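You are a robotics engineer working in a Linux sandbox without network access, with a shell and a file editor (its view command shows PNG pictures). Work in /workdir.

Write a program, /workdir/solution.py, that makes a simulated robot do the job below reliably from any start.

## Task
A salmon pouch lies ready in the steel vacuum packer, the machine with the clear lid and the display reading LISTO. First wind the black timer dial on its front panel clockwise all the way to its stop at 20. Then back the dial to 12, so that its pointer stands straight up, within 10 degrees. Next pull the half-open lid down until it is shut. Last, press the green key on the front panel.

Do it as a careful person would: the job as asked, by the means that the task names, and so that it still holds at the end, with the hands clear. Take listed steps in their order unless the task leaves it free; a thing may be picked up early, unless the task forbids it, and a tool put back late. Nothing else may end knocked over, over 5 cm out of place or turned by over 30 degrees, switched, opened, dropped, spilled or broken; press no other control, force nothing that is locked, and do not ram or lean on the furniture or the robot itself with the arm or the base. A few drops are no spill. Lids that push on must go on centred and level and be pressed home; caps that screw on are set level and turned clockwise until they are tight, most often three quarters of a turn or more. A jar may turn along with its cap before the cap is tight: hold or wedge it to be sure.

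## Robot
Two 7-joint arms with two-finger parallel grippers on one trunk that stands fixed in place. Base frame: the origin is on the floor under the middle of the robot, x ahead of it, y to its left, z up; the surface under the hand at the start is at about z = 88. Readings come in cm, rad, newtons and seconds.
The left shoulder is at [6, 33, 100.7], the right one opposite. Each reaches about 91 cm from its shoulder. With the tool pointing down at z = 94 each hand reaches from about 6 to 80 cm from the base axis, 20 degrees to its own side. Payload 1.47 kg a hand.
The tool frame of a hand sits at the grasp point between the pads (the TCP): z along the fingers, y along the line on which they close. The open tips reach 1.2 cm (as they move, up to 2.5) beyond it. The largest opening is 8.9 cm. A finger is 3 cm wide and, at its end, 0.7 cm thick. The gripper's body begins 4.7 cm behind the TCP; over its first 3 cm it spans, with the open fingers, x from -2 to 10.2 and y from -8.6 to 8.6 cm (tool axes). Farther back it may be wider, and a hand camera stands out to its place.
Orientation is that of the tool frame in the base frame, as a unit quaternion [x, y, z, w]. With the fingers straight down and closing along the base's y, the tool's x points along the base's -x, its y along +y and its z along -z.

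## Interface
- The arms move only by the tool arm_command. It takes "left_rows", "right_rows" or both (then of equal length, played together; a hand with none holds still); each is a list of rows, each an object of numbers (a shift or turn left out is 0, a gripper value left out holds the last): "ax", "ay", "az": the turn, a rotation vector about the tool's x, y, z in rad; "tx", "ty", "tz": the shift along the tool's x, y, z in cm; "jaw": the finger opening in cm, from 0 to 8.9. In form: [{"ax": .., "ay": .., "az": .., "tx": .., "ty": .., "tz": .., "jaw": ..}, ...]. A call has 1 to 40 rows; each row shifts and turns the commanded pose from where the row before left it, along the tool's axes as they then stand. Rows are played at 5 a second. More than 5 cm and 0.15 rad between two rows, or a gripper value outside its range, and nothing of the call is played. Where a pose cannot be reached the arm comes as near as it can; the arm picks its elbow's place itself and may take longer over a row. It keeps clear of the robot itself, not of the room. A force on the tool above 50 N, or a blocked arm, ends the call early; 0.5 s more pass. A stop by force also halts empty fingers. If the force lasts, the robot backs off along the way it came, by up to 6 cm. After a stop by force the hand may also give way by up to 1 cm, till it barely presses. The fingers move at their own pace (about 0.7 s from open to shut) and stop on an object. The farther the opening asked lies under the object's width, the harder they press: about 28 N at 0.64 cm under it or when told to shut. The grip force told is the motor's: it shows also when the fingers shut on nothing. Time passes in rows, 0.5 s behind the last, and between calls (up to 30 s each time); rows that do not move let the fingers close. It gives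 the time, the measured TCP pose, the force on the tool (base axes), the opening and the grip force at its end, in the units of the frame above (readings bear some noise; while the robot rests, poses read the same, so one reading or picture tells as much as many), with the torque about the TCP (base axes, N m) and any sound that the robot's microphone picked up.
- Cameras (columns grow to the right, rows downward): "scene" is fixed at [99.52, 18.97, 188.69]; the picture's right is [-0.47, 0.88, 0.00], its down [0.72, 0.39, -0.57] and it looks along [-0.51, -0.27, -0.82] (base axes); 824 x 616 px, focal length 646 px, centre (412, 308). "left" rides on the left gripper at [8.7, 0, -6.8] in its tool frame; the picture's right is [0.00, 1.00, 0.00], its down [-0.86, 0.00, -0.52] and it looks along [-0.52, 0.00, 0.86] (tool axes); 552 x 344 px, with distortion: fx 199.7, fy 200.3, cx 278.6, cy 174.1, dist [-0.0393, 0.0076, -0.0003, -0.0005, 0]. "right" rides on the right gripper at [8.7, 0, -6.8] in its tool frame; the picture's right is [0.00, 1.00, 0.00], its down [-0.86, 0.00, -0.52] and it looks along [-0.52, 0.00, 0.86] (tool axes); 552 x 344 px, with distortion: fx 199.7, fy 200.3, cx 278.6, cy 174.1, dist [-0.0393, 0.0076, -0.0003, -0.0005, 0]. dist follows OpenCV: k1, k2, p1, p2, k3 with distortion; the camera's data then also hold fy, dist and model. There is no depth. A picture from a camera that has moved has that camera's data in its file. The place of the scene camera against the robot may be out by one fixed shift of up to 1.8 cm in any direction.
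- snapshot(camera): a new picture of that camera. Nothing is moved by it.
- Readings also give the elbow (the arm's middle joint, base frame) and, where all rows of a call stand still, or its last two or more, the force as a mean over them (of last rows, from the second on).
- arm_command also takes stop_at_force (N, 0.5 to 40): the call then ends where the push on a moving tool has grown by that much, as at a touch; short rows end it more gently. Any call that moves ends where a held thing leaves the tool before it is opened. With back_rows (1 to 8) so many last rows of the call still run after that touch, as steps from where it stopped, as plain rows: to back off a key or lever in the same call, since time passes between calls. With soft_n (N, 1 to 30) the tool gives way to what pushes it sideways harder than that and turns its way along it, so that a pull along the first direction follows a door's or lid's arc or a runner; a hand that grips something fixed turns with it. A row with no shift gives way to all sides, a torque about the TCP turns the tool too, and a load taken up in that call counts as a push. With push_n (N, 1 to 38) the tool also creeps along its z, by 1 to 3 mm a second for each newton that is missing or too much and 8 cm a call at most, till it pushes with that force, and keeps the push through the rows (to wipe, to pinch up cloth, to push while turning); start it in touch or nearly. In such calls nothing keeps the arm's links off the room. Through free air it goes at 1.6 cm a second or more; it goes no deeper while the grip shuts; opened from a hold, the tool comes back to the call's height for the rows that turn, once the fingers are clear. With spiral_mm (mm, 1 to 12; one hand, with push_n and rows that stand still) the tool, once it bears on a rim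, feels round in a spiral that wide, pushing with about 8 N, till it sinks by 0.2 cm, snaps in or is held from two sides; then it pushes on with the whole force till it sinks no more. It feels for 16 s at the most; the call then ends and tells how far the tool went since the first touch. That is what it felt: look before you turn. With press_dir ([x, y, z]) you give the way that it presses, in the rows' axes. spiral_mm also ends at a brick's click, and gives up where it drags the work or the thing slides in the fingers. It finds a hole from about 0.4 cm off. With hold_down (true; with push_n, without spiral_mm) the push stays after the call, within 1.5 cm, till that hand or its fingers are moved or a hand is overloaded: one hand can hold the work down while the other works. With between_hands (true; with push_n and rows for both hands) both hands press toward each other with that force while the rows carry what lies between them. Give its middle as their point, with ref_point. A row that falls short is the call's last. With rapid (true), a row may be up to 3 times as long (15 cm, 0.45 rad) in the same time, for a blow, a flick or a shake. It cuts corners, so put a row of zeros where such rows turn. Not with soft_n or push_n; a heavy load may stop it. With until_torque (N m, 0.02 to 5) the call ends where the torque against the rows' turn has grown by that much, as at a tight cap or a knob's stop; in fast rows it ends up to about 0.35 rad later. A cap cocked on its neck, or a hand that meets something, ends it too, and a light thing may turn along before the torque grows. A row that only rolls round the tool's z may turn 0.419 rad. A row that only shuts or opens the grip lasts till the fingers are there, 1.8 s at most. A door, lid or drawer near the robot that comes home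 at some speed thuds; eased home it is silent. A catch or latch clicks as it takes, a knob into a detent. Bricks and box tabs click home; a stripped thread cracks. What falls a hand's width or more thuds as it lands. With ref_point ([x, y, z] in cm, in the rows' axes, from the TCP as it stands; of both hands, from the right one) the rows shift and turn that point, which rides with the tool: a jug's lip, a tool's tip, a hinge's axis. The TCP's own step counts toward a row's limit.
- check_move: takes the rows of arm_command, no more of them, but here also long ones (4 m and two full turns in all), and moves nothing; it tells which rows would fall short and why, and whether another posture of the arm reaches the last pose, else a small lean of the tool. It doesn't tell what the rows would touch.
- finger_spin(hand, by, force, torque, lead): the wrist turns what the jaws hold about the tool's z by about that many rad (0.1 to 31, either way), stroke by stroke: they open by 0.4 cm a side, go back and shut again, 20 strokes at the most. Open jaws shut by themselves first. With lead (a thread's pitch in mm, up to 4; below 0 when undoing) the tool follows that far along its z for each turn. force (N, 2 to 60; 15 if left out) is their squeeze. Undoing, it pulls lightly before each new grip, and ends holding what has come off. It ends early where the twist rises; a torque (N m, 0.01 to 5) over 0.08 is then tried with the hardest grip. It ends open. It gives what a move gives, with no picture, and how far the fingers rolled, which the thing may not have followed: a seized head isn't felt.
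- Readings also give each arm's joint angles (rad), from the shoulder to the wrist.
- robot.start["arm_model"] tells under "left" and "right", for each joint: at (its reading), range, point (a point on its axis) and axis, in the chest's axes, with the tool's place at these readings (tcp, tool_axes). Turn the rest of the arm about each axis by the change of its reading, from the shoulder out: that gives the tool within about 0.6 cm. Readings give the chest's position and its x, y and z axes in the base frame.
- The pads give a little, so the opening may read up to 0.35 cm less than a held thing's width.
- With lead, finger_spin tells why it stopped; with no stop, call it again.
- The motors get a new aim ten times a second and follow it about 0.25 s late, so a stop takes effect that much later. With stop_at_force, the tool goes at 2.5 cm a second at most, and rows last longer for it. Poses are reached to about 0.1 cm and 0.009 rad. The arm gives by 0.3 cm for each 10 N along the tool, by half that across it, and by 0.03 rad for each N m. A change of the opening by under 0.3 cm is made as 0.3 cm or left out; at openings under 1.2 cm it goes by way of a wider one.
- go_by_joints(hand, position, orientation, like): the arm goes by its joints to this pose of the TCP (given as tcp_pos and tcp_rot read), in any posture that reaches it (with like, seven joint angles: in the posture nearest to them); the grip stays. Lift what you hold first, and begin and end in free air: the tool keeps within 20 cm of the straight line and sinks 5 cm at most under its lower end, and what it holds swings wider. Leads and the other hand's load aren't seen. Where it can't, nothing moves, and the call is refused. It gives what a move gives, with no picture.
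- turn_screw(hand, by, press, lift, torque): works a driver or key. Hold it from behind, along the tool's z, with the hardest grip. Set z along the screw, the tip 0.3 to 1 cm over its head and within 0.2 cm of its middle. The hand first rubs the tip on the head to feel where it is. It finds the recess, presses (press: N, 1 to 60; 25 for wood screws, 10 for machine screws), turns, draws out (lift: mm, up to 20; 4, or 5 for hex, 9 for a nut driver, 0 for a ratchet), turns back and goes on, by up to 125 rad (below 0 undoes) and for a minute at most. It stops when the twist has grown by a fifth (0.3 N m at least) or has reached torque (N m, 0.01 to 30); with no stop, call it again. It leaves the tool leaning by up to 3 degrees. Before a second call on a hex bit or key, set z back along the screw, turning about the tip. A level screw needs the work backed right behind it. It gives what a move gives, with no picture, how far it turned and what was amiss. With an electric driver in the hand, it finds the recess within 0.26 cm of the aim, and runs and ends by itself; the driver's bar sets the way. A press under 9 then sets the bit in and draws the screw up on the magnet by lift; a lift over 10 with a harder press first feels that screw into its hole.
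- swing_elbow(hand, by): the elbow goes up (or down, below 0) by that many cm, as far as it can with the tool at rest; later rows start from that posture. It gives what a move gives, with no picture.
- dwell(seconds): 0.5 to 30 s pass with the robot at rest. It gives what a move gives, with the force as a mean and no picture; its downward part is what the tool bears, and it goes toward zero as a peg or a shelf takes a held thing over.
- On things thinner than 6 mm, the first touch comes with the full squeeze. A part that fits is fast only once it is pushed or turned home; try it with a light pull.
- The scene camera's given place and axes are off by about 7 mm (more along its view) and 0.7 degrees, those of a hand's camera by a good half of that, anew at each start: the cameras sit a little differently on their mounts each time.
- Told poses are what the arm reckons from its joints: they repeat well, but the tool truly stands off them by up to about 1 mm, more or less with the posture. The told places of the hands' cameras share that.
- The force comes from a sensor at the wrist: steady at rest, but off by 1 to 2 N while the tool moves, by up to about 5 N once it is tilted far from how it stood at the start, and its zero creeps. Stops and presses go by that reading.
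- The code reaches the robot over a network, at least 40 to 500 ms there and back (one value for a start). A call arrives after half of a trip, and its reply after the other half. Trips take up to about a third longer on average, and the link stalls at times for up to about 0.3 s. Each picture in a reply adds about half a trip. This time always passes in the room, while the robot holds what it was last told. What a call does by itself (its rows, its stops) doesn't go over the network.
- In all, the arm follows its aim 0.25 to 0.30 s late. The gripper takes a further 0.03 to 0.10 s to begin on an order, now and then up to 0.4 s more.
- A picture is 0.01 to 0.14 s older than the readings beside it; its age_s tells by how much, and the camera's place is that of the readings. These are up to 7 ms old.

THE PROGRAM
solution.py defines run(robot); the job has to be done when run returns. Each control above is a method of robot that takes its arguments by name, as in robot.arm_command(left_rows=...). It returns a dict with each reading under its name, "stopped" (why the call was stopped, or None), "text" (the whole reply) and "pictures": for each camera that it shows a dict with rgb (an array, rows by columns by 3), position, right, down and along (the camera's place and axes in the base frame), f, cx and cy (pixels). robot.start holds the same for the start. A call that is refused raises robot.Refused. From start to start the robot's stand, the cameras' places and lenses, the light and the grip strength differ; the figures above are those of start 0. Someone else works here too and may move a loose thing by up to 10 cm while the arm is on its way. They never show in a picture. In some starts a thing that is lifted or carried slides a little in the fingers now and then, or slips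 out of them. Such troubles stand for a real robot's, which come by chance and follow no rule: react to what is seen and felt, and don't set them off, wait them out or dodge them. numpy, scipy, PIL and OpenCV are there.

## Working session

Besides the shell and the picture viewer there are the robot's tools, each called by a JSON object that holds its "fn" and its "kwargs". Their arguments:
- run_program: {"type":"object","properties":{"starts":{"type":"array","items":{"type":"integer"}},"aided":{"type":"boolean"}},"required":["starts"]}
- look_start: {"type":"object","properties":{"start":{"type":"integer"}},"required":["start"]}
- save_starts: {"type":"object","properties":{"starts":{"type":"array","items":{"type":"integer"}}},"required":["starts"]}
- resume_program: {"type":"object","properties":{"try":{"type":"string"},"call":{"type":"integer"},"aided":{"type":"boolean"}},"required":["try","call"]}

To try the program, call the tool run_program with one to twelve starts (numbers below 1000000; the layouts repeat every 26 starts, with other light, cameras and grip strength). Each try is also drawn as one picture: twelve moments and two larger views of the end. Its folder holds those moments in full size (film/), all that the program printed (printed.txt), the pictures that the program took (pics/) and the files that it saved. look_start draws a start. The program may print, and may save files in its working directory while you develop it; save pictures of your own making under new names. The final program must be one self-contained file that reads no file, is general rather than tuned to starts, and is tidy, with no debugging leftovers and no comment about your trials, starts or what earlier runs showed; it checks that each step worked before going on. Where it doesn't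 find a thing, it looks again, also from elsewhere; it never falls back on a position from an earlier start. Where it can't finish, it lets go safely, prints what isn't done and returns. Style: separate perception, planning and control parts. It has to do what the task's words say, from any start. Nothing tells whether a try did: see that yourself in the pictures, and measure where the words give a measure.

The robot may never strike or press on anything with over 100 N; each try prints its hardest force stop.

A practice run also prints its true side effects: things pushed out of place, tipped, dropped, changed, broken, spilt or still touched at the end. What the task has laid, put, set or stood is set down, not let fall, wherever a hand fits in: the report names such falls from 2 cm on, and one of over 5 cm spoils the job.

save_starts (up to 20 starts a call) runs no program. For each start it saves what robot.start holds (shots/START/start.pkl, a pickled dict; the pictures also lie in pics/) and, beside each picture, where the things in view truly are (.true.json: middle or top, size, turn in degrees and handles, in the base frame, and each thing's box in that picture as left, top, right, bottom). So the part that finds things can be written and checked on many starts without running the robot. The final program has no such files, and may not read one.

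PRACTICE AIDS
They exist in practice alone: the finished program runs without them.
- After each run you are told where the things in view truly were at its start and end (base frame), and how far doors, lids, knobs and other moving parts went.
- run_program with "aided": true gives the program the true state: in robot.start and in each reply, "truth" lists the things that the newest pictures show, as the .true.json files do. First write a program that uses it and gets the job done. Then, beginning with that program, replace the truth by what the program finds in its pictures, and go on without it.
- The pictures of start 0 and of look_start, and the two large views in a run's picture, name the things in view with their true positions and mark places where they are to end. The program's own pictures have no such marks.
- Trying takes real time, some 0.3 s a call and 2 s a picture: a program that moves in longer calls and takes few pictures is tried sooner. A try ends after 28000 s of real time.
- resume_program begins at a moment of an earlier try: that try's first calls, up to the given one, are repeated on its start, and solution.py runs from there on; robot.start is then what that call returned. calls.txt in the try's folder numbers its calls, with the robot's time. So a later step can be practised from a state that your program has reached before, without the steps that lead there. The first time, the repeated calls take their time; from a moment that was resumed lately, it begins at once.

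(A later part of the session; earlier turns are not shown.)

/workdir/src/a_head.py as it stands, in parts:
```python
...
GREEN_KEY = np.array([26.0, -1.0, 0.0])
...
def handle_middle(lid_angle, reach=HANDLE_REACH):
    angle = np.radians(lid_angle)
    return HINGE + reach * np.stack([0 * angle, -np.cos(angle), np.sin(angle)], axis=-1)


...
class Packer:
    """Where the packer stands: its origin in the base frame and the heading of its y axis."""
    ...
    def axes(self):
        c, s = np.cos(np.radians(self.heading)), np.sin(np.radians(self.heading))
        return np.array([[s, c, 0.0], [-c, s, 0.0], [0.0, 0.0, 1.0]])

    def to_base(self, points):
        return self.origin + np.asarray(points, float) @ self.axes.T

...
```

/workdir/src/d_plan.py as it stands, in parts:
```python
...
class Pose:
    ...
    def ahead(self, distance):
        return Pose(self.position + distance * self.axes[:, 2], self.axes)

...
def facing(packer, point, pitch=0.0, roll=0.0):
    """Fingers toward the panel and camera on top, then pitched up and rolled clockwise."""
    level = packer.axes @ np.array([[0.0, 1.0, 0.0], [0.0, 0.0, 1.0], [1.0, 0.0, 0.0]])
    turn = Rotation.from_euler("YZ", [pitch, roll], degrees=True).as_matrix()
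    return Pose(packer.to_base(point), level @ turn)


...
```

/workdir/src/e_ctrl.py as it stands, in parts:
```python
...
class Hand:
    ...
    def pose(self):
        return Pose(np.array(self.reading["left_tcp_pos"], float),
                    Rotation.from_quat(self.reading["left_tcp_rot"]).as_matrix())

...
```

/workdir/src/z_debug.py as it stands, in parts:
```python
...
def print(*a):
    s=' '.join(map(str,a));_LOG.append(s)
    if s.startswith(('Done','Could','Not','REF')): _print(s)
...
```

```bash
cd /workdir && ls runs/008_start6 && f=$(find runs/008_start6 -name log.txt) && cut -c1-230 $f | grep -v snap; for s in 1 2 8; do echo == $s; grep -hE "touch|after|grip_handle|pull_lid|push_key" $(find runs/008_start$s -name log.txt) | grep -v snap | cut -c1-190; done
```

```text
calls.txt
film
film.png
log.txt
pics
printed.txt
solution.py
4.5 survey/move n=18 p [ 13.51 -33.42  22.53] e [-14.6 -44.9  -0.2] F [ 0.8 -2.4  1. ] T [0.13 0.11 0.16] w 8.88 q [ 1.1 -0.7 -0.6  2.2  0.   0.8 -0.6]
6.5 survey/move n=7 p [ 15.56 -22.98   7.85] e [0.3 0.  0. ] F [ 1.2 -3.3 -0.4] T [0.05 0.01 0.2 ] w 8.88 q [ 2.3 -1.  -1.7  2.6 -0.2 -1.  -0.9]
   fit True 46 [-0.07 -0.13 -0.34] 1.28 [-0. -0. -0.] [ 0.19  0.35 -0.57]
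9.7 survey/move n=12 p [  0.11 -12.61  -0.28] e [ 1.6  0.2 80.3] F [ 1.6 -3.5 -0.8] T [0.13 0.01 0.26] w 2.67 q [ 2.7 -1.1 -2.3  1.9 -0.8 -0.9 -1.7]
   fit True 32 [ 0.13 -0.17 -0.04] 0.61 [ 0.2  -0.08 -0.2 ] [ 0.28  0.33 -0.08]
Done: find the packer (its dial is at [79.4 -1.8 96.5])
12.8 look_at_dial/move n=12 p [  0.25 -12.64  -0.04] e [ 0.7 -0.1 -0.3] F [ 1.3 -3.1 -0.7] T [0.12 0.02 0.22] w 2.67 q [ 2.4 -1.4 -1.9  2.  -0.6 -0.6 -0.9]
   fit True 48 [ 0.06 -0.03  0.02] 0.35 [ 0.17 -0.03 -0.04] [ 0.5   0.21 -0.04]
    vacuum time dial -0.12709289683260155
16.1 look_at_dial/move n=13 p [  0.13 -12.54  -0.01] e [  0.2  -0.1 -89.9] F [ 1.6 -3.3 -0.2] T [0.06 0.03 0.26] w 2.67 q [ 2.4 -1.7 -1.6  2.   0.  -0.5 -0.2]
   fit True 24 [0.04 0.03 0.03] 0.19 [ 0.11 -0.01  0.02] [0.6  0.3  0.03]
    vacuum time dial -0.1100436974228299
17.4 grip_dial/move n=3 p [ 0.08 -6.28  0.12] e [  0.2  -0.1 -89.7] F [ 1.6 -3.5 -0.6] T [0.1  0.03 0.27] w 2.67 q [ 2.6 -1.7 -1.5  1.8  0.  -0.4 -0.2]
22.1 wind_dial/grip_dial/creep n=28 p [ 0.04 -3.66  0.11] e [  0.3   0.  -90.2] F [ 1.6 -4.  -0.8] T [0.13 0.01 0.27] w 2.67 q [ 2.7 -1.7 -1.5  1.7  0.  -0.4 -0.2] stopped in row 20 (left hand): the force on the tool changed by as
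22.8 wind_dial/grip_dial n=1 p [ 0.04 -3.92  0.1 ] e [  0.3   0.  -90.2] F [ 1.3 -3.3 -0.5] T [0.08 0.01 0.23] w 2.67 q [ 2.7 -1.7 -1.5  1.7  0.  -0.4 -0.2]
24.6 grip_dial/grip/set_jaw n=1 p [ 0.03 -3.92  0.02] e [  0.2  -0.1 -90. ] F [ 1.2 -3.3 -0.4] T [0.06 0.08 0.16] w 1.11 q [ 2.7 -1.7 -1.5  1.7  0.  -0.4 -0.2]
   touch est [-0.02 -1.25  0.08] true [ 0.03 -1.21  0.11]
   after [ 0.04 -0.01  0.03] 0.19 [ 0.11  0.01 -0.02]
26.2 wind_dial/turn_dial n=5 p [ 0.04 -3.91  0.02] e [  0.3  -0.1 -58.3] F [ 0.7 -1.  -0.3] T [-0.12 -0.02  0.28] w 1.08 q [ 2.7 -1.6 -1.6  1.7 -0.2 -0.4 -0.4]
27.8 wind_dial/turn_dial n=5 p [ 0.04 -3.91  0.02] e [  0.3  -0.1 -26.1] F [ 0.4 -4.1 -2. ] T [-0.43 -0.02  0.09] w 1.08 q [ 2.7 -1.6 -1.8  1.6 -0.4 -0.4 -0.6]
29.4 wind_dial/turn_dial n=5 p [ 0.04 -3.91  0.01] e [0.4 0.1 6. ] F [ 0.7 -4.  -0.4] T [-0.04 -0.08  0.35] w 1.08 q [ 2.7 -1.5 -1.9  1.6 -0.6 -0.5 -0.9] heard: click
30.9 wind_dial/turn_dial n=5 p [ 0.02 -3.91  0.02] e [ 0.1  0.2 37.8] F [ 0.4 -3.5 -0.5] T [-0.04 -0.03  0.38] w 1.08 q [ 2.8 -1.4 -2.1  1.5 -0.8 -0.6 -1.1]
32.5 wind_dial/turn_dial n=5 p [ 0.03 -3.92  0.04] e [ 0.1 -0.2 69.9] F [ 0.8 -4.1 -0.6] T [ 0.18  0.05 -0.22] w 1.08 q [ 2.9 -1.3 -2.3  1.5 -0.9 -0.6 -1.4]
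33.7 wind_dial/turn_dial n=3 p [ 0.03 -3.92  0.04] e [ 0.1 -0.2 84.1] F [ 1.6 -3.8 -0.2] T [ 0.02  0.04 -0.06] w 1.08 q [ 2.9 -1.2 -2.3  1.5 -0.9 -0.7 -1.6]
36.5 wind_dial n=20 p [ 0.03 -3.92  0.03] e [ 0.1 -0.1 90.1] F [ 1.1 -3.7 -0.5] T [ 0.05 -0.09 -0.26] w 1.08 q [ 2.9 -1.2 -2.3  1.5 -0.9 -0.7 -1.7] heard: click stopped in row 12 (left hand): the torque grew by the amount asked; t
37.7 wind_dial n=12 p [ 0.03 -3.92  0.03] e [ 0.1 -0.1 90.1] F [ 2.8 -3.7 -0.4] T [ 0.05 -0.09 -0.16] w 1.08 q [ 2.9 -1.2 -2.3  1.5 -0.9 -0.7 -1.7] stopped in row 3 (left hand): the torque grew by the amount asked; the commanded p
Done: wind the dial to its stop (the stop was felt at 180 degrees)
40.0 set_dial/turn_dial n=5 p [ 0.03 -3.92  0.02] e [ 0.1  0.  57.9] F [ 1.3 -4.6  1. ] T [0.02 0.05 0.45] w 1.08 q [ 2.8 -1.4 -2.1  1.5 -0.8 -0.6 -1.4]
41.6 set_dial/turn_dial n=5 p [ 0.03 -3.92  0.02] e [ 0.1  0.1 26.1] F [ 1.6 -3.1  2.3] T [0.02 0.01 0.34] w 1.08 q [ 2.7 -1.5 -1.9  1.6 -0.7 -0.5 -1.2]
43.2 set_dial/turn_dial n=5 p [ 0.02 -3.91  0.03] e [0.3 0.  0. ] F [ 0.7 -2.4 -0.2] T [ 0.48 -0.01  0.3 ] w 1.08 q [ 2.7 -1.5 -1.8  1.6 -0.5 -0.4 -1. ] heard: click
44.3 set_dial/let_go/set_jaw n=1 p [ 0.03 -3.9  -0.05] e [0.3 0.  0. ] F [ 1.3 -3.5 -0.2] T [0.03 0.01 0.23] w 2.67 q [ 2.7 -1.5 -1.8  1.6 -0.5 -0.4 -1. ]
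45.7 let_go/withdraw n=3 p [  0.06 -11.93  -0.05] e [ 0.2 -0.   0.1] F [ 1.5 -3.5 -0.4] T [ 0.07 -0.    0.25] w 2.67 q [ 2.4 -1.5 -1.8  2.  -0.5 -0.5 -1. ]
46.4 look_at_dial/move n=1 p [  0.15 -12.45   0.08] e [0.1 0.  0. ] F [ 1.5 -3.6 -0.6] T [0.08 0.01 0.23] w 2.67 q [ 2.4 -1.5 -1.8  2.  -0.5 -0.6 -1. ]
   fit True 48 [ 0.04 -0.01  0.03] 0.21 [ 0.14 -0.01  0.  ] [0.56 0.23 0.04]
    vacuum time dial 89.97425722324937
Done: back the dial to 12 (the pointer is 0.0 degrees off upright)
49.8 look_at_lid/move n=13 p [ 15.06 -23.93  31.3 ] e [ 0.3 12.  -0.1] F [ 1.2 -3.6 -1. ] T [ 0.06 -0.03  0.21] w 2.67 q [ 2.  -0.8 -1.1  2.4  0.  -0.7 -0.7]
   fit False 48 [ 0.04 -0.01  0.03] 0.21 [ 0.14 -0.01  0.  ] [0.56 0.23 0.04]
    vacuum packer lid 24.982407181132263
53.9 grip_handle/move n=13 p [15.13 -8.52 34.19] e [ -0.   14.  -89.9] F [ 1.2 -3.5 -1.1] T [ 0.05 -0.02  0.21] w 4.41 q [ 2.8 -1.2 -1.2  1.8  0.4 -0.7 -0.1]
   fit False 48 [ 0.04 -0.01  0.03] 0.21 [ 0.14 -0.01  0.  ] [0.56 0.23 0.04]
    vacuum packer lid 24.955481331287906
55.2 grip_handle/move n=2 p [14.99 -4.14 35.3 ] e [  0.4  13.9 -89.8] F [ 1.3 -3.3 -0.7] T [ 0.03 -0.03  0.22] w 4.41 q [ 2.9 -1.1 -1.3  1.5  0.4 -0.6 -0.1]
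57.5 shut_lid/grip_handle/creep n=10 p [14.88 -0.71 35.99] e [  0.3  14.  -90.2] F [ 1.3 -3.5 -0.9] T [ 0.04 -0.04  0.21] w 4.41 q [ 3.1 -0.9 -1.7  1.3  0.2 -0.5  0.4] left hand out of reach, approached as far as the arm can: row 
58.7 grip_handle/grip/set_jaw n=1 p [14.88 -0.72 36.02] e [  0.3  14.  -90. ] F [ 1.6 -4.   0.5] T [-0.09  0.09  0.36] w 1.59 q [ 3.1 -0.9 -1.7  1.3  0.2 -0.5  0.4]
60.5 shut_lid/pull_lid n=6 p [14.9  -2.71 31.14] e [  0.5  14.6 -89.9] F [ 0.8 -3.5  1.6] T [0.35 0.11 0.42] w 1.59 q [ 2.9 -1.  -1.6  1.6  0.1 -0.6  0.4]
62.3 shut_lid/pull_lid n=6 p [14.9  -4.24 26.13] e [  0.4  14.7 -89.9] F [ 0.3 -5.5  2.9] T [0.37 0.13 0.35] w 1.59 q [ 2.9 -1.2 -1.6  1.7 -0.1 -0.7  0.4]
64.0 shut_lid/pull_lid n=6 p [14.88 -5.23 20.82] e [  0.4  14.8 -89.9] F [ 0.4 -8.6  3.5] T [0.41 0.08 0.43] w 1.59 q [ 2.8 -1.3 -1.6  1.8 -0.2 -0.8  0.4]
65.6 shut_lid/pull_lid n=5 p [14.89 -5.57 16.59] e [  0.3  14.7 -90. ] F [ 0.4 -9.3  3.2] T [0.42 0.09 0.38] w 1.59 q [ 2.8 -1.3 -1.6  1.9 -0.3 -0.8  0.4]
71.6 shut_lid/pull_lid/creep n=27 p [14.9  -5.61 14.26] e [  0.3  14.7 -90. ] F [ 1.1 -6.4 -0.2] T [0.23 0.11 0.29] w 1.59 q [ 2.8 -1.4 -1.7  1.9 -0.3 -0.9  0.4] stopped in row 27 (left hand): the force on the tool changed by as m
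72.6 shut_lid/let_go/set_jaw n=1 p [14.93 -5.41 14.27] e [  0.4  13.7 -90.2] F [ 1.4 -3.7 -1.1] T [ 0.06 -0.04  0.25] w 4.35 q [ 2.8 -1.4 -1.7  1.9 -0.3 -0.8  0.4]
73.9 let_go/withdraw n=3 p [ 15.03 -13.19  12.31] e [  0.4  13.7 -90.2] F [ 1.3 -3.4 -1.2] T [ 0.08 -0.03  0.23] w 4.35 q [ 2.6 -1.4 -1.7  2.2 -0.3 -1.   0.4]
77.1 look_at_lid/move n=13 p [ 15.   -23.94   8.03] e [-0.1  0.  -0. ] F [ 1.7 -3.4 -0.7] T [0.1  0.01 0.26] w 4.35 q [ 2.4 -0.6 -2.   2.6 -0.4 -1.1 -0.4]
   fit True 48 [ 0.03 -0.01  0.04] 0.2 [ 0.11 -0.01  0.01] [0.57 0.32 0.04]
    vacuum packer lid 0.09260860100015522
Done: shut the lid (it stands at 0.1 degrees)
78.1 display_has_changed/move n=1 p [ 15.2  -23.94   8.08] e [0.3 0.  0. ] F [ 1.1 -3.5 -0.2] T [0.04 0.01 0.2 ] w 8.85 q [ 2.5 -0.6 -2.   2.6 -0.4 -1.1 -0.4]
   fit True 48 [ 0.03 -0.01  0.04] 0.32 [0.13 0.   0.01] [ 0.6   0.27 -0.01]
80.3 push_key/move n=7 p [ 26.09 -10.34  -0.01] e [0.3 0.  0. ] F [ 1.3 -3.7 -0.7] T [0.1  0.01 0.24] w 0.0 q [ 3.1 -1.2 -2.   2.1 -0.1 -1.2 -1. ]
   fit True 32 [ 0.04 -0.01  0.03] 0.21 [ 0.09 -0.03 -0.  ] [0.53 0.34 0.05]
82.4 push_key/move n=2 p [26.01 -4.51 -0.06] e [0.3 0.  0. ] F [ 1.6 -3.5 -0.4] T [0.07 0.01 0.26] w 0.0 q [ 3.1 -1.7 -1.6  1.9 -0.1 -1.  -1.6]
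87.6 press_key/push_key/creep n=22 p [24.44 -3.34 -0.07] e [0.5 0.1 0. ] F [ 1.7 -4.4 -0.4] T [0.05 0.01 0.2 ] w 0.0 q [ 3.1 -1.7 -1.6  1.8 -0.1 -1.  -1.6]
88.4 press_key/push_key n=1 p [24.44 -3.35 -0.07] e [0.5 0.2 0.1] F [ 1.3 -4.3 -0.4] T [0.05 0.02 0.2 ] w 0.0 q [ 3.1 -1.7 -1.6  1.8 -0.1 -1.  -1.6] left hand out of reach, approached as far as the arm can: row 1 (row 1: joint 1 a
92.9 press_key/push_key/creep n=20 p [23.57 -2.92 -0.07] e [1.2 0.2 0.1] F [ 3.4 -6.8 -0.5] T [0.06 0.01 0.18] w 0.0 q [ 3.1 -1.7 -1.6  1.8 -0.1 -1.  -1.6] heard: click
93.7 press_key/push_key n=1 p [23.54 -2.92 -0.06] e [1.  0.1 0. ] F [ 4.2 -7.6 -0.5] T [0.08 0.01 0.17] w 0.0 q [ 3.1 -1.7 -1.6  1.8 -0.1 -1.  -1.6]
94.7 push_key/withdraw n=2 p [23.43 -7.79 -0.15] e [1.4 0.  0.1] F [ 1.4 -3.4 -0.6] T [0.09 0.02 0.24] w 0.0 q [ 2.9 -1.7 -1.6  2.  -0.1 -1.1 -1.6]
97.6 display_has_changed/move n=7 p [ 15.12 -23.87   8.09] e [0.3 0.1 0.1] F [ 1.2 -3.5 -0.3] T [0.05 0.01 0.2 ] w 8.88 q [ 2.3 -1.5 -1.4  2.6  0.2 -1.  -1.6]
   fit True 48 [ 0.04 -0.01  0.03] 0.27 [ 0.09 -0.03 -0.  ] [0.52 0.34 0.02]
Done: press the green key (the display has changed)
== 1
   touch est [-0.04 -1.5  -0.01] true [-0.01 -1.26 -0.03]
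   after [ 0.05 -0.05 -0.02] -0.53 [-0.25 -0.18 -1.06]
54.6 grip_handle/move n=13 p [14.98 -8.56 34.21] e [ -0.7  14.2 -90.1] F [-0.3 -0.3 -0.4] T [ 0.07 -0.01 -0.07] w 4.39 q [ 2.5 -1.2 -1.2  1.9  0.4 -0.6  0. ]
55.9 grip_handle/move n=2 p [14.98 -4.38 35.24] e [ -0.7  14.2 -90.1] F [-0.5 -0.1 -0.5] T [ 0.09 -0.01 -0.11] w 4.39 q [ 2.7 -1.1 -1.3  1.7  0.4 -0.6  0. ]
58.3 shut_lid/grip_handle/creep n=9 p [15.11 -0.06 36.14] e [ -0.7  14.2 -90.1] F [ 0.4 -0.1 -0.8] T [ 0.13 -0.04  0.  ] w 4.39 q [ 2.8 -1.1 -1.4  1.5  0.4 -0.5  0. ]
59.6 grip_handle/grip/set_jaw n=1 p [15.13 -0.04 36.16] e [ -0.5  13.7 -89.8] F [ 0.3 -0.4 -0.6] T [ 0.04 -0.11 -0.14] w 1.55 q [ 2.8 -1.1 -1.4  1.5  0.4 -0.5  0. ]
61.5 shut_lid/pull_lid n=6 p [15.14 -2.07 31.31] e [ -0.4  14.3 -89.8] F [0.6 0.2 2.5] T [0.3  0.09 0.08] w 1.55 q [ 2.7 -1.2 -1.3  1.7  0.2 -0.6  0. ]
63.3 shut_lid/pull_lid n=6 p [15.14 -3.64 26.23] e [ -0.6  14.4 -89.8] F [ 0.3 -1.4  3.1] T [0.35 0.04 0.11] w 1.55 q [ 2.7 -1.4 -1.3  1.9  0.1 -0.7 -0. ]
65.2 shut_lid/pull_lid n=6 p [15.14 -4.63 20.92] e [ -0.5  14.5 -89.9] F [ 0.1 -3.   2.9] T [0.38 0.04 0.03] w 1.55 q [ 2.6 -1.5 -1.3  2.   0.  -0.7 -0. ]
66.8 shut_lid/pull_lid n=5 p [15.14 -5.01 16.16] e [ -0.6  14.5 -89.9] F [ 0.8 -2.   3.8] T [0.36 0.02 0.03] w 1.55 q [ 2.6 -1.7 -1.4  2.1 -0.1 -0.7 -0.1]
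71.9 shut_lid/pull_lid/creep n=27 p [15.13 -5.03 14.42] e [ -0.6  14.3 -89.9] F [ 0.1 -2.7 -0.2] T [ 0.31 -0.03 -0.12] w 1.55 q [ 2.6 -1.7 -1.4  2.1 -0.2 -0.7 -0.1] stopped in row 22 (left h
82.0 push_key/move n=7 p [ 25.87 -10.72  -0.11] e [-0.6  0.1  0.1] F [-0.4 -0.4 -0.4] T [ 0.09 -0.02 -0.08] w 0.0 q [ 2.8 -1.2 -2.   2.3 -0.2 -1.2 -1. ]
83.4 push_key/move n=2 p [25.99 -4.97  0.06] e [-0.7  0.1  0.1] F [-0.1 -0.4 -0.4] T [ 0.08 -0.03 -0.05] w 0.0 q [ 2.9 -1.3 -2.   2.1 -0.2 -1.1 -1. ]
88.2 press_key/push_key/creep n=22 p [25.99 -3.09  0.06] e [-0.4  0.  -0. ] F [-0.1 -3.9  0. ] T [ 0.11 -0.04  0.02] w 0.0 q [ 2.9 -1.3 -2.   2.  -0.2 -1.  -1. ] heard: click stopped in row 
89.2 press_key/push_key n=1 p [25.98 -2.98  0.05] e [-0.4  0.  -0. ] F [-0.7 -7.2  0.2] T [ 0.1  -0.03  0.01] w 0.0 q [ 3.  -1.3 -2.   2.  -0.2 -1.  -1. ]
90.5 push_key/withdraw n=2 p [25.99 -7.71  0.16] e [-0.5 -0.3 -0.1] F [ 0.3 -0.  -0.3] T [ 0.06 -0.02  0.  ] w 0.0 q [ 2.8 -1.2 -2.   2.2 -0.2 -1.1 -1. ]
== 2
   touch est [-0.01 -1.81 -0.09] true [-0.04 -1.25 -0.08]
   after [-0.02 -0.03  0.  ] -0.16 [ 0.06  0.49 -0.16]
50.4 grip_handle/move n=13 p [14.85 -8.53 34.25] e [ -0.   14.3 -90. ] F [-0.9  2.8  0.4] T [ 0.01  0.1  -0.03] w 4.4 q [ 2.6 -1.1 -1.2  2.   0.3 -0.8  0.1]
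51.5 grip_handle/move n=2 p [15.03 -4.23 35.26] e [  0.   13.9 -90. ] F [ 0.1  2.9 -0.1] T [0.07 0.06 0.13] w 4.4 q [ 2.7 -1.  -1.3  1.8  0.3 -0.7  0.1]
53.9 shut_lid/grip_handle/creep n=9 p [15.    0.21 36.31] e [ -0.1  13.9 -89.9] F [-0.5  2.8  0.3] T [-0.01  0.08  0.03] w 4.4 q [ 2.9 -1.  -1.4  1.5  0.4 -0.6  0.1]
55.1 grip_handle/grip/set_jaw n=1 p [15.02  0.21 36.27] e [ -0.1  13.9 -89.8] F [-0.1  2.2  0.2] T [-0.07  0.03  0.  ] w 1.56 q [ 2.9 -1.  -1.4  1.5  0.4 -0.6  0.1]
56.9 shut_lid/pull_lid n=6 p [15.03 -1.86 31.34] e [ -0.1  14.3 -89.8] F [1.1 4.6 2.3] T [0.21 0.18 0.08] w 1.56 q [ 2.8 -1.2 -1.4  1.8  0.2 -0.7  0.1]
58.7 shut_lid/pull_lid n=6 p [15.03 -3.39 26.25] e [ -0.1  14.4 -89.8] F [1.9 2.3 4.2] T [0.2  0.14 0.05] w 1.56 q [ 2.8 -1.3 -1.4  1.9  0.1 -0.8  0.1]
60.5 shut_lid/pull_lid n=6 p [15.03 -4.37 21.02] e [ -0.3  14.5 -89.8] F [2.8 0.9 4.3] T [0.23 0.13 0.12] w 1.56 q [ 2.7 -1.4 -1.4  2.  -0.1 -0.8  0.1]
62.1 shut_lid/pull_lid n=5 p [15.04 -4.79 16.15] e [ -0.1  14.5 -89.8] F [ 1.5 -0.1  3.6] T [0.29 0.11 0.18] w 1.56 q [ 2.7 -1.5 -1.5  2.1 -0.2 -0.9  0.1]
66.8 shut_lid/pull_lid/creep n=27 p [15.03 -4.8  14.44] e [ -0.3  14.6 -89.8] F [0.9 0.8 1.5] T [-0.1   0.07  0.  ] w 1.56 q [ 2.7 -1.6 -1.5  2.1 -0.2 -0.9  0.1] stopped in row 21 (left hand
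76.2 push_key/move n=7 p [ 26.06 -10.59  -0.12] e [-0.2  0.  -0. ] F [-0.3  2.8  1.3] T [-0.22  0.06  0.06] w 0.0 q [ 3.  -1.1 -2.   2.3 -0.1 -1.3 -0.9]
77.4 push_key/move n=2 p [25.94 -4.83  0.1 ] e [-0.3 -0.  -0.1] F [-0.2  2.9  0.8] T [-0.15  0.08  0.06] w 0.0 q [ 3.1 -1.2 -2.   2.1 -0.1 -1.2 -1. ]
81.9 press_key/push_key/creep n=22 p [25.91 -3.07  0.07] e [-0.4 -0.  -0.2] F [-0.3 -0.1  1.4] T [-0.18  0.08  0.08] w 0.0 q [ 3.1 -1.3 -1.9  2.  -0.1 -1.1 -1.1] heard: click stopped in row 
82.7 press_key/push_key n=1 p [25.89 -2.98  0.07] e [-0.4 -0.  -0.2] F [ 0.1 -3.9  1.5] T [-0.16  0.07  0.14] w 0.0 q [ 3.1 -1.3 -1.9  2.  -0.1 -1.1 -1.1]
83.7 push_key/withdraw n=2 p [25.85 -7.75  0.15] e [-0.3 -0.1 -0.3] F [-0.6  3.   0.9] T [-0.16  0.06  0.02] w 0.0 q [ 3.  -1.3 -1.9  2.2 -0.1 -1.2 -1.1]
== 8
   touch est [-0.06 -1.56  0.02] true [-0.02 -1.31  0.03]
   after [ 0.04 -0.1   0.01] -0.14 [ 0.19 -0.08 -0.95]
58.5 grip_handle/move n=13 p [14.98 -8.56 34.18] e [ -0.1  14.2 -90.3] F [-1.1 -0.6  0.2] T [-0.06  0.04 -0.19] w 4.4 q [ 2.7 -1.2 -1.2  1.7  0.4 -0.6 -0.1]
60.2 grip_handle/move n=2 p [15.05 -4.28 35.32] e [  0.   14.2 -90.2] F [-1.  -1.3 -0.1] T [-0.05  0.04 -0.16] w 4.4 q [ 2.9 -1.1 -1.3  1.5  0.4 -0.5 -0.1]
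63.0 shut_lid/grip_handle/creep n=10 p [15.06  0.08 36.36] e [ -0.1  14.3 -89.7] F [-1.1 -1.5  0.2] T [-0.09  0.05 -0.17] w 4.4 q [ 3.1 -1.1 -1.5  1.2  0.4 -0.4 -0.1]
64.4 grip_handle/grip/set_jaw n=1 p [15.08  0.11 36.24] e [ -0.2  13.8 -89.7] F [ 0.4 -3.   0.3] T [-0.29 -0.08 -0.27] w 1.57 q [ 3.1 -1.1 -1.5  1.2  0.4 -0.4 -0.1]
66.4 shut_lid/pull_lid n=6 p [15.07 -1.87 31.55] e [ -0.1  14.6 -89.7] F [0.4 3.4 1.5] T [ 0.18  0.06 -0.09] w 1.57 q [ 2.9 -1.2 -1.3  1.5  0.3 -0.5 -0.1]
68.4 shut_lid/pull_lid n=6 p [15.07 -3.47 26.33] e [ -0.2  14.7 -89.6] F [ 1.5 -0.4  3.1] T [ 0.18  0.06 -0.1 ] w 1.57 q [ 2.9 -1.4 -1.3  1.6  0.1 -0.6 -0.1]
70.4 shut_lid/pull_lid n=6 p [15.08 -4.47 21.22] e [ -0.3  14.8 -89.8] F [ 0.8 -4.3  4.5] T [ 0.2   0.04 -0.2 ] w 1.57 q [ 2.8 -1.6 -1.3  1.8  0.  -0.6 -0.1]
72.2 shut_lid/pull_lid n=5 p [15.08 -4.87 16.32] e [ -0.3  14.8 -89.8] F [ 0.6 -5.2  4. ] T [ 0.27  0.06 -0.2 ] w 1.57 q [ 2.8 -1.7 -1.3  1.8 -0.1 -0.6 -0.1]
77.6 shut_lid/pull_lid/creep n=27 p [15.08 -4.91 14.44] e [ -0.3  14.7 -89.8] F [ 0.9 -2.6  0.5] T [ 0.18 -0.   -0.27] w 1.57 q [ 2.8 -1.7 -1.3  1.8 -0.2 -0.6 -0.1] stopped in row 23 (left h
88.6 push_key/move n=7 p [ 26.15 -10.58  -0.03] e [-0.1 -0.4  0. ] F [-0.9 -1.1  0.1] T [-0.01  0.   -0.16] w 0.0 q [ 2.9 -1.2 -2.   2.1 -0.2 -1.1 -1. ]
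90.3 push_key/move n=2 p [25.96 -4.77  0.05] e [-0.2  0.  -0. ] F [-0.8 -1.1  0. ] T [-0.01  0.   -0.15] w 0.0 q [ 3.  -1.3 -2.   1.9 -0.2 -1.  -1. ]
94.9 press_key/push_key/creep n=22 p [25.96 -3.1   0.1 ] e [-0.2  0.  -0. ] F [-1.1 -4.7  0.5] T [-0.06  0.04 -0.13] w 0.0 q [ 3.1 -1.3 -1.9  1.8 -0.2 -0.9 -1.1] heard: click stopped in row 
95.9 press_key/push_key n=1 p [25.95 -3.    0.09] e [-0.2  0.  -0. ] F [ -0.7 -10.3   0.5] T [-0.03  0.03 -0.12] w 0.0 q [ 3.1 -1.3 -1.9  1.8 -0.2 -0.9 -1.1]
97.1 push_key/withdraw n=2 p [25.91 -7.75  0.04] e [-0.2  0.  -0. ] F [-0.5 -0.8  0. ] T [ 0.02  0.01 -0.1 ] w 0.0 q [ 2.9 -1.3 -1.9  2.  -0.2 -1.  -1. ]
```

```bash
cd /workdir && grep -n -A22 "def swing" runs/006_start1/solution.py; grep -n "POSTURE" runs/006_start1/solution.py runs/005_start8/solution.py; for r in 004_start0 005_start8 006_start1 006_start2 006_start3 006_start11; do echo $r; head -5 runs/$r/printed.txt | cut -c1-330; head -3 runs/$r/calls.txt; done; grep -h "out of reach" runs/008_start6/log.txt | cut -c150-700
```

```text
555:    def swing(self, goal):
556-        """Go to a pose well clear of the room, ending in the posture that suits a level hand."""
557-        try:
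558-            self.reading = self.robot.go_by_joints(
559-                hand="left", position=goal.position.tolist(), like=LEVEL_HAND_POSTURE,
560-                orientation=Rotation.from_matrix(goal.axes).as_quat().tolist())
561-        except self.robot.Refused:
562-            self.move(goal, within=2.0)
563-
564-    def creep(self, goal, force, step):
565-        """Go slowly toward a pose; True if something was met on the way."""
566-        self.play(rows_between(self.pose, goal, step), stop_at_force=force)
567-        return self.stopped
568-
569-    def yielding(self, rows, axes=(1.0, 1.0, 1.0)):
570-        """The rows with a shift added that takes off the force now felt along the given tool axes."""
571-        shift = np.clip(0.7 * ARM_GIVE * axes * (self.force @ self.pose.axes), -0.5, 0.5)
572-        first = dict(rows[0])
573-        for name, amount in zip(("tx", "ty", "tz"), shift):
574-            first[name] = first.get(name, 0.0) + float(amount)
575-        return [first] + rows[1:]
576-
577-    def grip(self, thickness):
runs/006_start1/solution.py:394:LEVEL_HAND_POSTURE = [-0.75, 1.0, 1.25, 2.5, -0.35, -1.0, -0.75]     # elbow out, wrist free to roll
runs/006_start1/solution.py:559:                hand="left", position=goal.position.tolist(), like=LEVEL_HAND_POSTURE,
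runs/005_start8/solution.py:394:LEVEL_HAND_POSTURE = [2.4, -1.0, -1.9, 2.5, -0.35, -1.0, -0.75]     # elbow out, wrist free to roll
runs/005_start8/solution.py:555:                hand="left", position=goal.position.tolist(), like=LEVEL_HAND_POSTURE,
004_start0
a          t=4.9 p [ 12.99 -29.97  22.  ] rv [ -0.2 -45.1  -0.3] F [-0.28 -0.28  0.2 ] T [ 0.01 -0.01 -0.04] w 8.88 0.0 stop None | [0.0, 25.0, -0.0] [ 1.01 -0.54 -0.49  2.2  -0.04  0.66 -0.27] [] []
view       t=7.3 p [ 13.04 -21.99   4.98] rv [-0.  -0.   0.1] F [-0.21  0.07  0.1 ] T [-0.01 -0.01  0.  ] w 8.88 0.1 stop None | [0.0, 25.0, -0.0] [ 2.39 -0.96 -1.89  2.53 -0.35 -1.02 -0.77] [] []
   snap [0.0, 25.0, -0.0]
v2         t=9.8 p [-0.06 -8.99  2.03] rv [-0.1  0.  -0. ] F [ 0.21 -0.21  0.2 ] T [ 0.01 -0.02  0.04] w 8.88 0.1 stop None | [0.0, 25.0, -0.0] [ 2.55 -1.35 -1.93  1.83 -0.62 -0.55 -0.74] [] []
   snap [0.0, 25.0, -0.0]
1 4.9 s arm_command
2 7.3 s arm_command
3 7.5 s snapshot
005_start8
4.4 survey/swing n=0 p [ 15.54 -22.87   7.15] e [ 0.6 -0.1  0.1] F [-0.4 -0.8  0.1] T [-0.01 -0.01 -0.08] w 8.88 q [ 2.2 -1.3 -1.6  2.6 -0.  -0.9 -1.3]
   snap survey/look [0.0, 25.0, -0.0]
   fit True 42 [-0.06 -0.33 -0.12] -1.27 [-0. -0. -0.] [-0.57 -0.15  0.26]
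7.2 survey/move n=7 p [ -0.08 -12.96  -0.03] e [ 0.1  0.3 -0.1] F [-0.2 -0.9  0. ] T [-0.01 -0.01 -0.06] w 3.05 q [ 2.3 -1.6 -1.7  1.9 -0.3 -0.4 -1.4]
   snap survey/look/look [0.0, 25.0, -0.0]
1 4.4 s go_by_joints
2 4.7 s snapshot
3 7.2 s arm_command
006_start1
5.1 survey/swing n=0 p [ 15.27 -24.26   7.01] e [1.9 0.  0. ] F [ 0.1 -0.  -0.3] T [ 0.06 -0.01 -0.02] w 8.88 q [-1.2  1.3  1.6  2.8 -0.1 -0.9 -1.3]
   snap survey/look [0.0, 25.0, -0.0]
   fit True 48 [ 0.8  -0.42 -0.8 ] -0.44 [-0. -0. -0.] [-0.62  0.13 -0.22]
8.6 survey/move n=12 p [  0.02 -12.96  -0.08] e [ 0.1 -0.2 80.3] F [-0.3 -0.3 -0.3] T [ 0.07 -0.01 -0.07] w 3.0 q [-0.9  1.4  1.2  2.  -0.9 -0.5 -2. ]
   snap survey/look/look [0.0, 25.0, -0.0]
1 5.1 s go_by_joints
2 5.2 s snapshot
3 8.6 s arm_command
006_start2
4.5 survey/swing n=0 p [ 15.9  -23.96   7.55] e [1.2 0.  0. ] F [0.1 2.8 1.2] T [-0.21  0.06  0.1 ] w 8.89 q [-0.  -0.4  0.4  2.7  2.7  0.9 -2.7]
   snap survey/look [0.0, 25.0, -0.0]
   fit True 48 [ 0.39 -0.81  0.29] 0.66 [-0. -0. -0.] [-0.77  0.06 -0.1 ]
7.9 survey/move n=12 p [  1.41 -13.87   0.81] e [-0.2 -0.4 72.9] F [-0.1  2.5  0.9] T [-0.16  0.06  0.07] w 2.99 q [-1.6 -1.4  1.7  2.3  3.1  1.6 -3.1] left hand out of reach, approached as far as the arm can: row 12 (row 12: joint 5, 7 at its end (1 is at the shoulder); short by 1.8 cm and 0.122 rad)
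8.7 survey/move n=2 p [  1.08 -13.71   0.82] e [-0.2 -1.1 74.1] F [0.6 2.7 1. ] T [-0.18  0.08  0.17] w 2.99 q [-1.7 -1.4  1.7  2.3  3.1  1.6 -3.1] left hand out of reach, approached as far as the arm can: row 1 (row 1: joint 5, 7 at its end (1 is at the shoulder); short by 0.6 cm and 0.052 rad)
1 4.5 s go_by_joints
2 4.6 s snapshot
3 7.9 s arm_command
006_start3
4.7 survey/swing n=0 p [ 15.91 -25.     8.29] e [ 0.9 -0.  -0.1] F [-1.4 -0.3 -0.9] T [ 0.12  0.01 -0.19] w 8.88 q [-0.8  1.5  1.7  2.7  0.1 -1.1 -1.5]
   snap survey/look [0.0, 25.0, -0.0]
   fit True 48 [ 0.3  -0.84 -0.07] -0.24 [-0. -0. -0.] [-0.71  0.44 -0.72]
8.2 survey/move n=12 p [ -0.01 -12.9    0.01] e [ 0.2  0.1 80.2] F [-1.6 -0.6 -0.6] T [ 0.08  0.01 -0.23] w 3.01 q [-0.7  1.4  1.2  2.  -0.6 -0.6 -2.2]
   snap survey/look/look [0.0, 25.0, -0.0]
1 4.7 s go_by_joints
2 4.8 s snapshot
3 8.2 s arm_command
006_start11
4.5 survey/swing n=0 p [ 15.59 -23.81   8.  ] e [ 1.  -0.2  0.3] F [-0.3 -0.1 -0.8] T [ 0.13 -0.01 -0.05] w 8.88 q [-0.7 -0.3  1.   2.5  2.6  1.  -2.6]
   snap survey/look [0.0, 25.0, -0.0]
   fit True 48 [ 0.35 -1.01 -0.5 ] 1.03 [-0. -0. -0.] [-0.4   0.47 -0.77]
8.8 survey/move n=12 p [  1.04 -13.64   0.63] e [-0.  -0.3 74.1] F [-0.7  0.  -0.9] T [ 0.15 -0.01 -0.1 ] w 3.0 q [-1.9 -1.4  1.7  2.   3.1  1.5 -3.1] left hand out of reach, approached as far as the arm can: row 12 (row 12: joint 5, 7 at its end (1 is at the shoulder); short by 1.4 cm and 0.105 rad)
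9.8 survey/move n=1 p [  0.83 -13.49   0.57] e [ 0.  -0.7 75. ] F [-0.1 -0.1 -0.9] T [ 0.14 -0.   -0.03] w 3.0 q [-1.9 -1.4  1.7  2.   3.1  1.5 -3.1] left hand out of reach, approached as far as the arm can: row 1 (row 1: joint 5, 7 at its end (1 is at the shoulder); short by 1.2 cm and 0.087 rad)
1 4.5 s go_by_joints
2 4.8 s snapshot
3 8.8 s arm_command
.3  0.2 -0.5  0.4] left hand out of reach, approached as far as the arm can: row 9 (row 9: joint 1 at its end (1 is at the shoulder); short by 0.6 cm and 0.0 rad)
left hand out of reach, approached as far as the arm can: row 1 (row 1: joint 1 at its end (1 is at the shoulder); short by 0.3 cm and 0.0 rad)
```

```bash
cd /workdir && cat > t_j1.py <<'EOF'
import numpy as np,kin
from scipy.optimize import least_squares
exec(''.join(open(f'src/{f}.py').read() for f in ('a_head','d_plan')))
np.set_printoptions(precision=2,suppress=True,linewidth=200)
def ikj2(pose,j2,q0):
    def f(u):
        q=np.r_[u[0],j2,u[1:]];P,Q,_=kin.fk(q)
        return np.r_[P-pose.position,30*Rotation.from_matrix(Q@pose.axes.T).as_rotvec()]
    r=least_squares(f,np.delete(q0,1),method='lm');return np.r_[r.x[0],j2,r.x[1:]],np.linalg.norm(r.fun)
def yawed(pk,point,pitch,roll,yaw):
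    p=facing(Packer(pk.to_base(point),pk.heading-yaw),np.zeros(3),pitch,roll);return p
ST=[(79.6,-1.8),(83.2,1.7),(76.1,1.7),(79.6,5.2)]
for yaw in (0,12,20,28):
  for st in ST:
    pk=Packer(np.array([*st,96.5]),-45.);p=yawed(pk,GREEN_KEY+[0,.7,0],0,0,yaw).ahead(-2.45)
    print('key yaw',yaw,st,*[(lambda r:f"J2={j2}: J1 {r[0][0]:.2f} J6 {r[0][5]:.2f}{'!' if r[1]>.1 else ''} |")(ikj2(p,j2,np.array([3,-1.2,-2,2,-.2,-1,-1.]))) for j2 in (-.9,-1.2,-1.6)])
for x,yaw,pitch in ((15,0,14),(11.5,0,14),(11.5,6,14),(11.5,10,14),(11.5,10,18),(15,10,14)):
  for st in ST:
    pk=Packer(np.array([*st,96.5]),-45.);p=yawed(pk,handle_middle(25.)+[x-15,0,0],pitch,-90,yaw).ahead(-.6)
    print('handle',x,yaw,pitch,st,*[(lambda r:f"J2={j2}: J1 {r[0][0]:.2f} J4 {r[0][3]:.2f} J6 {r[0][5]:.2f}{'!' if r[1]>.1 else ''} |")(ikj2(p,j2,np.array([3,-1.1,-1.5,1.3,.4,-.5,0.]))) for j2 in (-.9,-1.1,-1.3)])
EOF
python3 t_j1.py
```

```text
key yaw 0 (79.6, -1.8) J2=-0.9: J1 3.73 J6 -1.06 | J2=-1.2: J1 3.25 J6 -1.03 | J2=-1.6: J1 3.11 J6 -0.98 |
key yaw 0 (83.2, 1.7) J2=-0.9: J1 3.70 J6 -1.05 | J2=-1.2: J1 3.15 J6 -0.95 | J2=-1.6: J1 3.00 J6 -0.89 |
key yaw 0 (76.1, 1.7) J2=-0.9: J1 3.41 J6 -1.17 | J2=-1.2: J1 3.12 J6 -1.13 | J2=-1.6: J1 2.99 J6 -1.09 |
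key yaw 0 (79.6, 5.2) J2=-0.9: J1 3.30 J6 -1.12 | J2=-1.2: J1 3.00 J6 -1.05 | J2=-1.6: J1 2.87 J6 -0.99 |
key yaw 12 (79.6, -1.8) J2=-0.9: J1 3.73 J6 -1.05! | J2=-1.2: J1 3.12 J6 -0.81 | J2=-1.6: J1 2.95 J6 -0.68 |
key yaw 12 (83.2, 1.7) J2=-0.9: J1 3.63 J6 -1.03! | J2=-1.2: J1 3.05 J6 -0.75 | J2=-1.6: J1 2.86 J6 -0.58 |
key yaw 12 (76.1, 1.7) J2=-0.9: J1 3.30 J6 -1.05 | J2=-1.2: J1 2.97 J6 -0.89 | J2=-1.6: J1 2.83 J6 -0.78 |
key yaw 12 (79.6, 5.2) J2=-0.9: J1 3.25 J6 -1.03 | J2=-1.2: J1 2.87 J6 -0.81 | J2=-1.6: J1 2.72 J6 -0.66 |
key yaw 20 (79.6, -1.8) J2=-0.9: J1 3.65 J6 -1.04! | J2=-1.2: J1 3.10 J6 -0.70 | J2=-1.6: J1 2.88 J6 -0.46 |
key yaw 20 (83.2, 1.7) J2=-0.9: J1 3.56 J6 -1.02! | J2=-1.2: J1 3.07 J6 -0.70 | J2=-1.6: J1 2.80 J6 -0.35 |
key yaw 20 (76.1, 1.7) J2=-0.9: J1 3.34 J6 -1.03 | J2=-1.2: J1 2.91 J6 -0.74 | J2=-1.6: J1 2.74 J6 -0.54 |
key yaw 20 (79.6, 5.2) J2=-0.9: J1 3.44 J6 -1.12 | J2=-1.2: J1 2.85 J6 -0.69 | J2=-1.6: J1 2.65 J6 -0.42 |
key yaw 28 (79.6, -1.8) J2=-0.9: J1 3.60 J6 -1.03! | J2=-1.2: J1 3.19 J6 -0.74 | J2=-1.6: J1 2.93 J6 -0.29 |
key yaw 28 (83.2, 1.7) J2=-0.9: J1 3.51 J6 -1.03! | J2=-1.2: J1 3.27 J6 -0.87 | J2=-1.6: J1 2.76 J6 -0.06 |
key yaw 28 (76.1, 1.7) J2=-0.9: J1 3.57 J6 -1.16! | J2=-1.2: J1 2.94 J6 -0.68 | J2=-1.6: J1 2.70 J6 -0.31 |
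key yaw 28 (79.6, 5.2) J2=-0.9: J1 3.48 J6 -1.16! | J2=-1.2: J1 2.93 J6 -0.71 | J2=-1.6: J1 2.74 J6 -0.31 |
handle 15 0 14 (79.6, -1.8) J2=-0.9: J1 3.12 J4 1.29 J6 -0.46 | J2=-1.1: J1 3.13 J4 1.21 J6 -0.51 | J2=-1.3: J1 3.25 J4 1.10 J6 -0.61 |
handle 15 0 14 (83.2, 1.7) J2=-0.9: J1 3.08 J4 1.22 J6 -0.37 | J2=-1.1: J1 3.08 J4 1.14 J6 -0.40 | J2=-1.3: J1 3.26 J4 0.91 J6 -0.54 |
handle 15 0 14 (76.1, 1.7) J2=-0.9: J1 2.88 J4 1.56 J6 -0.57 | J2=-1.1: J1 2.93 J4 1.52 J6 -0.62 | J2=-1.3: J1 3.03 J4 1.45 J6 -0.72 |
handle 15 0 14 (79.6, 5.2) J2=-0.9: J1 2.81 J4 1.53 J6 -0.47 | J2=-1.1: J1 2.85 J4 1.48 J6 -0.51 | J2=-1.3: J1 2.97 J4 1.38 J6 -0.62 |
handle 11.5 0 14 (79.6, -1.8) J2=-0.9: J1 3.08 J4 1.26 J6 -0.40 | J2=-1.1: J1 3.09 J4 1.17 J6 -0.43 | J2=-1.3: J1 3.23 J4 1.00 J6 -0.56 |
handle 11.5 0 14 (83.2, 1.7) J2=-0.9: J1 3.21 J4 0.86 J6 -0.36! | J2=-1.1: J1 3.09 J4 0.95 J6 -0.31 | J2=-1.3: J1 3.34 J4 0.66 J6 -0.56! |
handle 11.5 0 14 (76.1, 1.7) J2=-0.9: J1 2.83 J4 1.54 J6 -0.50 | J2=-1.1: J1 2.87 J4 1.49 J6 -0.55 | J2=-1.3: J1 2.98 J4 1.41 J6 -0.65 |
handle 11.5 0 14 (79.6, 5.2) J2=-0.9: J1 2.79 J4 1.48 J6 -0.40 | J2=-1.1: J1 2.81 J4 1.43 J6 -0.43 | J2=-1.3: J1 2.94 J4 1.29 J6 -0.55 |
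handle 11.5 6 14 (79.6, -1.8) J2=-0.9: J1 3.35 J4 0.69 J6 -0.46! | J2=-1.1: J1 3.09 J4 0.99 J6 -0.29 | J2=-1.3: J1 3.38 J4 0.64 J6 -0.59! |
handle 11.5 6 14 (83.2, 1.7) J2=-0.9: J1 3.04 J4 0.97 J6 -0.01 | J2=-1.1: J1 2.98 J4 1.15 J6 -0.15 | J2=-1.3: J1 3.28 J4 0.62 J6 -0.54! |
handle 11.5 6 14 (76.1, 1.7) J2=-0.9: J1 2.79 J4 1.52 J6 -0.38 | J2=-1.1: J1 2.81 J4 1.50 J6 -0.39 | J2=-1.3: J1 2.95 J4 1.35 J6 -0.53 |
handle 11.5 6 14 (79.6, 5.2) J2=-0.9: J1 2.89 J4 1.12 J6 -0.36 | J2=-1.1: J1 2.77 J4 1.39 J6 -0.27 | J2=-1.3: J1 2.98 J4 1.06 J6 -0.49 |
handle 11.5 10 14 (79.6, -1.8) J2=-0.9: J1 3.03 J4 1.03 J6 -0.02 | J2=-1.1: J1 2.99 J4 1.19 J6 -0.17 | J2=-1.3: J1 3.35 J4 0.61 J6 -0.59! |
handle 11.5 10 14 (83.2, 1.7) J2=-0.9: J1 3.01 J4 1.00 J6 0.09 | J2=-1.1: J1 2.96 J4 1.13 J6 -0.05 | J2=-1.3: J1 3.01 J4 1.03 J6 0.05 |
handle 11.5 10 14 (76.1, 1.7) J2=-0.9: J1 2.84 J4 1.31 J6 -0.35 | J2=-1.1: J1 2.78 J4 1.48 J6 -0.29 | J2=-1.3: J1 2.97 J4 1.20 J6 -0.48 |
handle 11.5 10 14 (79.6, 5.2) J2=-0.9: J1 2.74 J4 1.25 J6 0.01 | J2=-1.1: J1 2.73 J4 1.45 J6 -0.16 | J2=-1.3: J1 3.27 J4 0.57 J6 -0.73 |
handle 11.5 10 18 (79.6, -1.8) J2=-0.9: J1 3.03 J4 1.00 J6 0.07 | J2=-1.1: J1 3.06 J4 1.02 J6 -0.28! | J2=-1.3: J1 3.31 J4 0.58 J6 -0.48! |
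handle 11.5 10 18 (83.2, 1.7) J2=-0.9: J1 3.02 J4 0.97 J6 0.15 | J2=-1.1: J1 2.98 J4 1.06 J6 -0.03 | J2=-1.3: J1 3.01 J4 1.09 J6 -0.05 |
handle 11.5 10 18 (76.1, 1.7) J2=-0.9: J1 2.89 J4 1.31 J6 -0.46 | J2=-1.1: J1 2.79 J4 1.51 J6 -0.33 | J2=-1.3: J1 2.87 J4 1.43 J6 -0.36 |
handle 11.5 10 18 (79.6, 5.2) J2=-0.9: J1 2.74 J4 1.23 J6 0.10 | J2=-1.1: J1 3.03 J4 0.64 J6 -0.42 | J2=-1.3: J1 3.04 J4 0.77 J6 -0.45 |
handle 15 10 14 (79.6, -1.8) J2=-0.9: J1 3.41 J4 0.65 J6 -0.51! | J2=-1.1: J1 3.07 J4 1.08 J6 -0.27! | J2=-1.3: J1 3.41 J4 0.63 J6 -0.61! |
handle 15 10 14 (83.2, 1.7) J2=-0.9: J1 3.02 J4 1.03 J6 0.01 | J2=-1.1: J1 2.97 J4 1.21 J6 -0.14 | J2=-1.3: J1 3.32 J4 0.60 J6 -0.58! |
handle 15 10 14 (76.1, 1.7) J2=-0.9: J1 2.80 J4 1.54 J6 -0.37 | J2=-1.1: J1 2.82 J4 1.53 J6 -0.37 | J2=-1.3: J1 2.97 J4 1.37 J6 -0.51 |
handle 15 10 14 (79.6, 5.2) J2=-0.9: J1 2.90 J4 1.11 J6 -0.38 | J2=-1.1: J1 2.78 J4 1.43 J6 -0.25 | J2=-1.3: J1 2.99 J4 1.09 J6 -0.49 |
```

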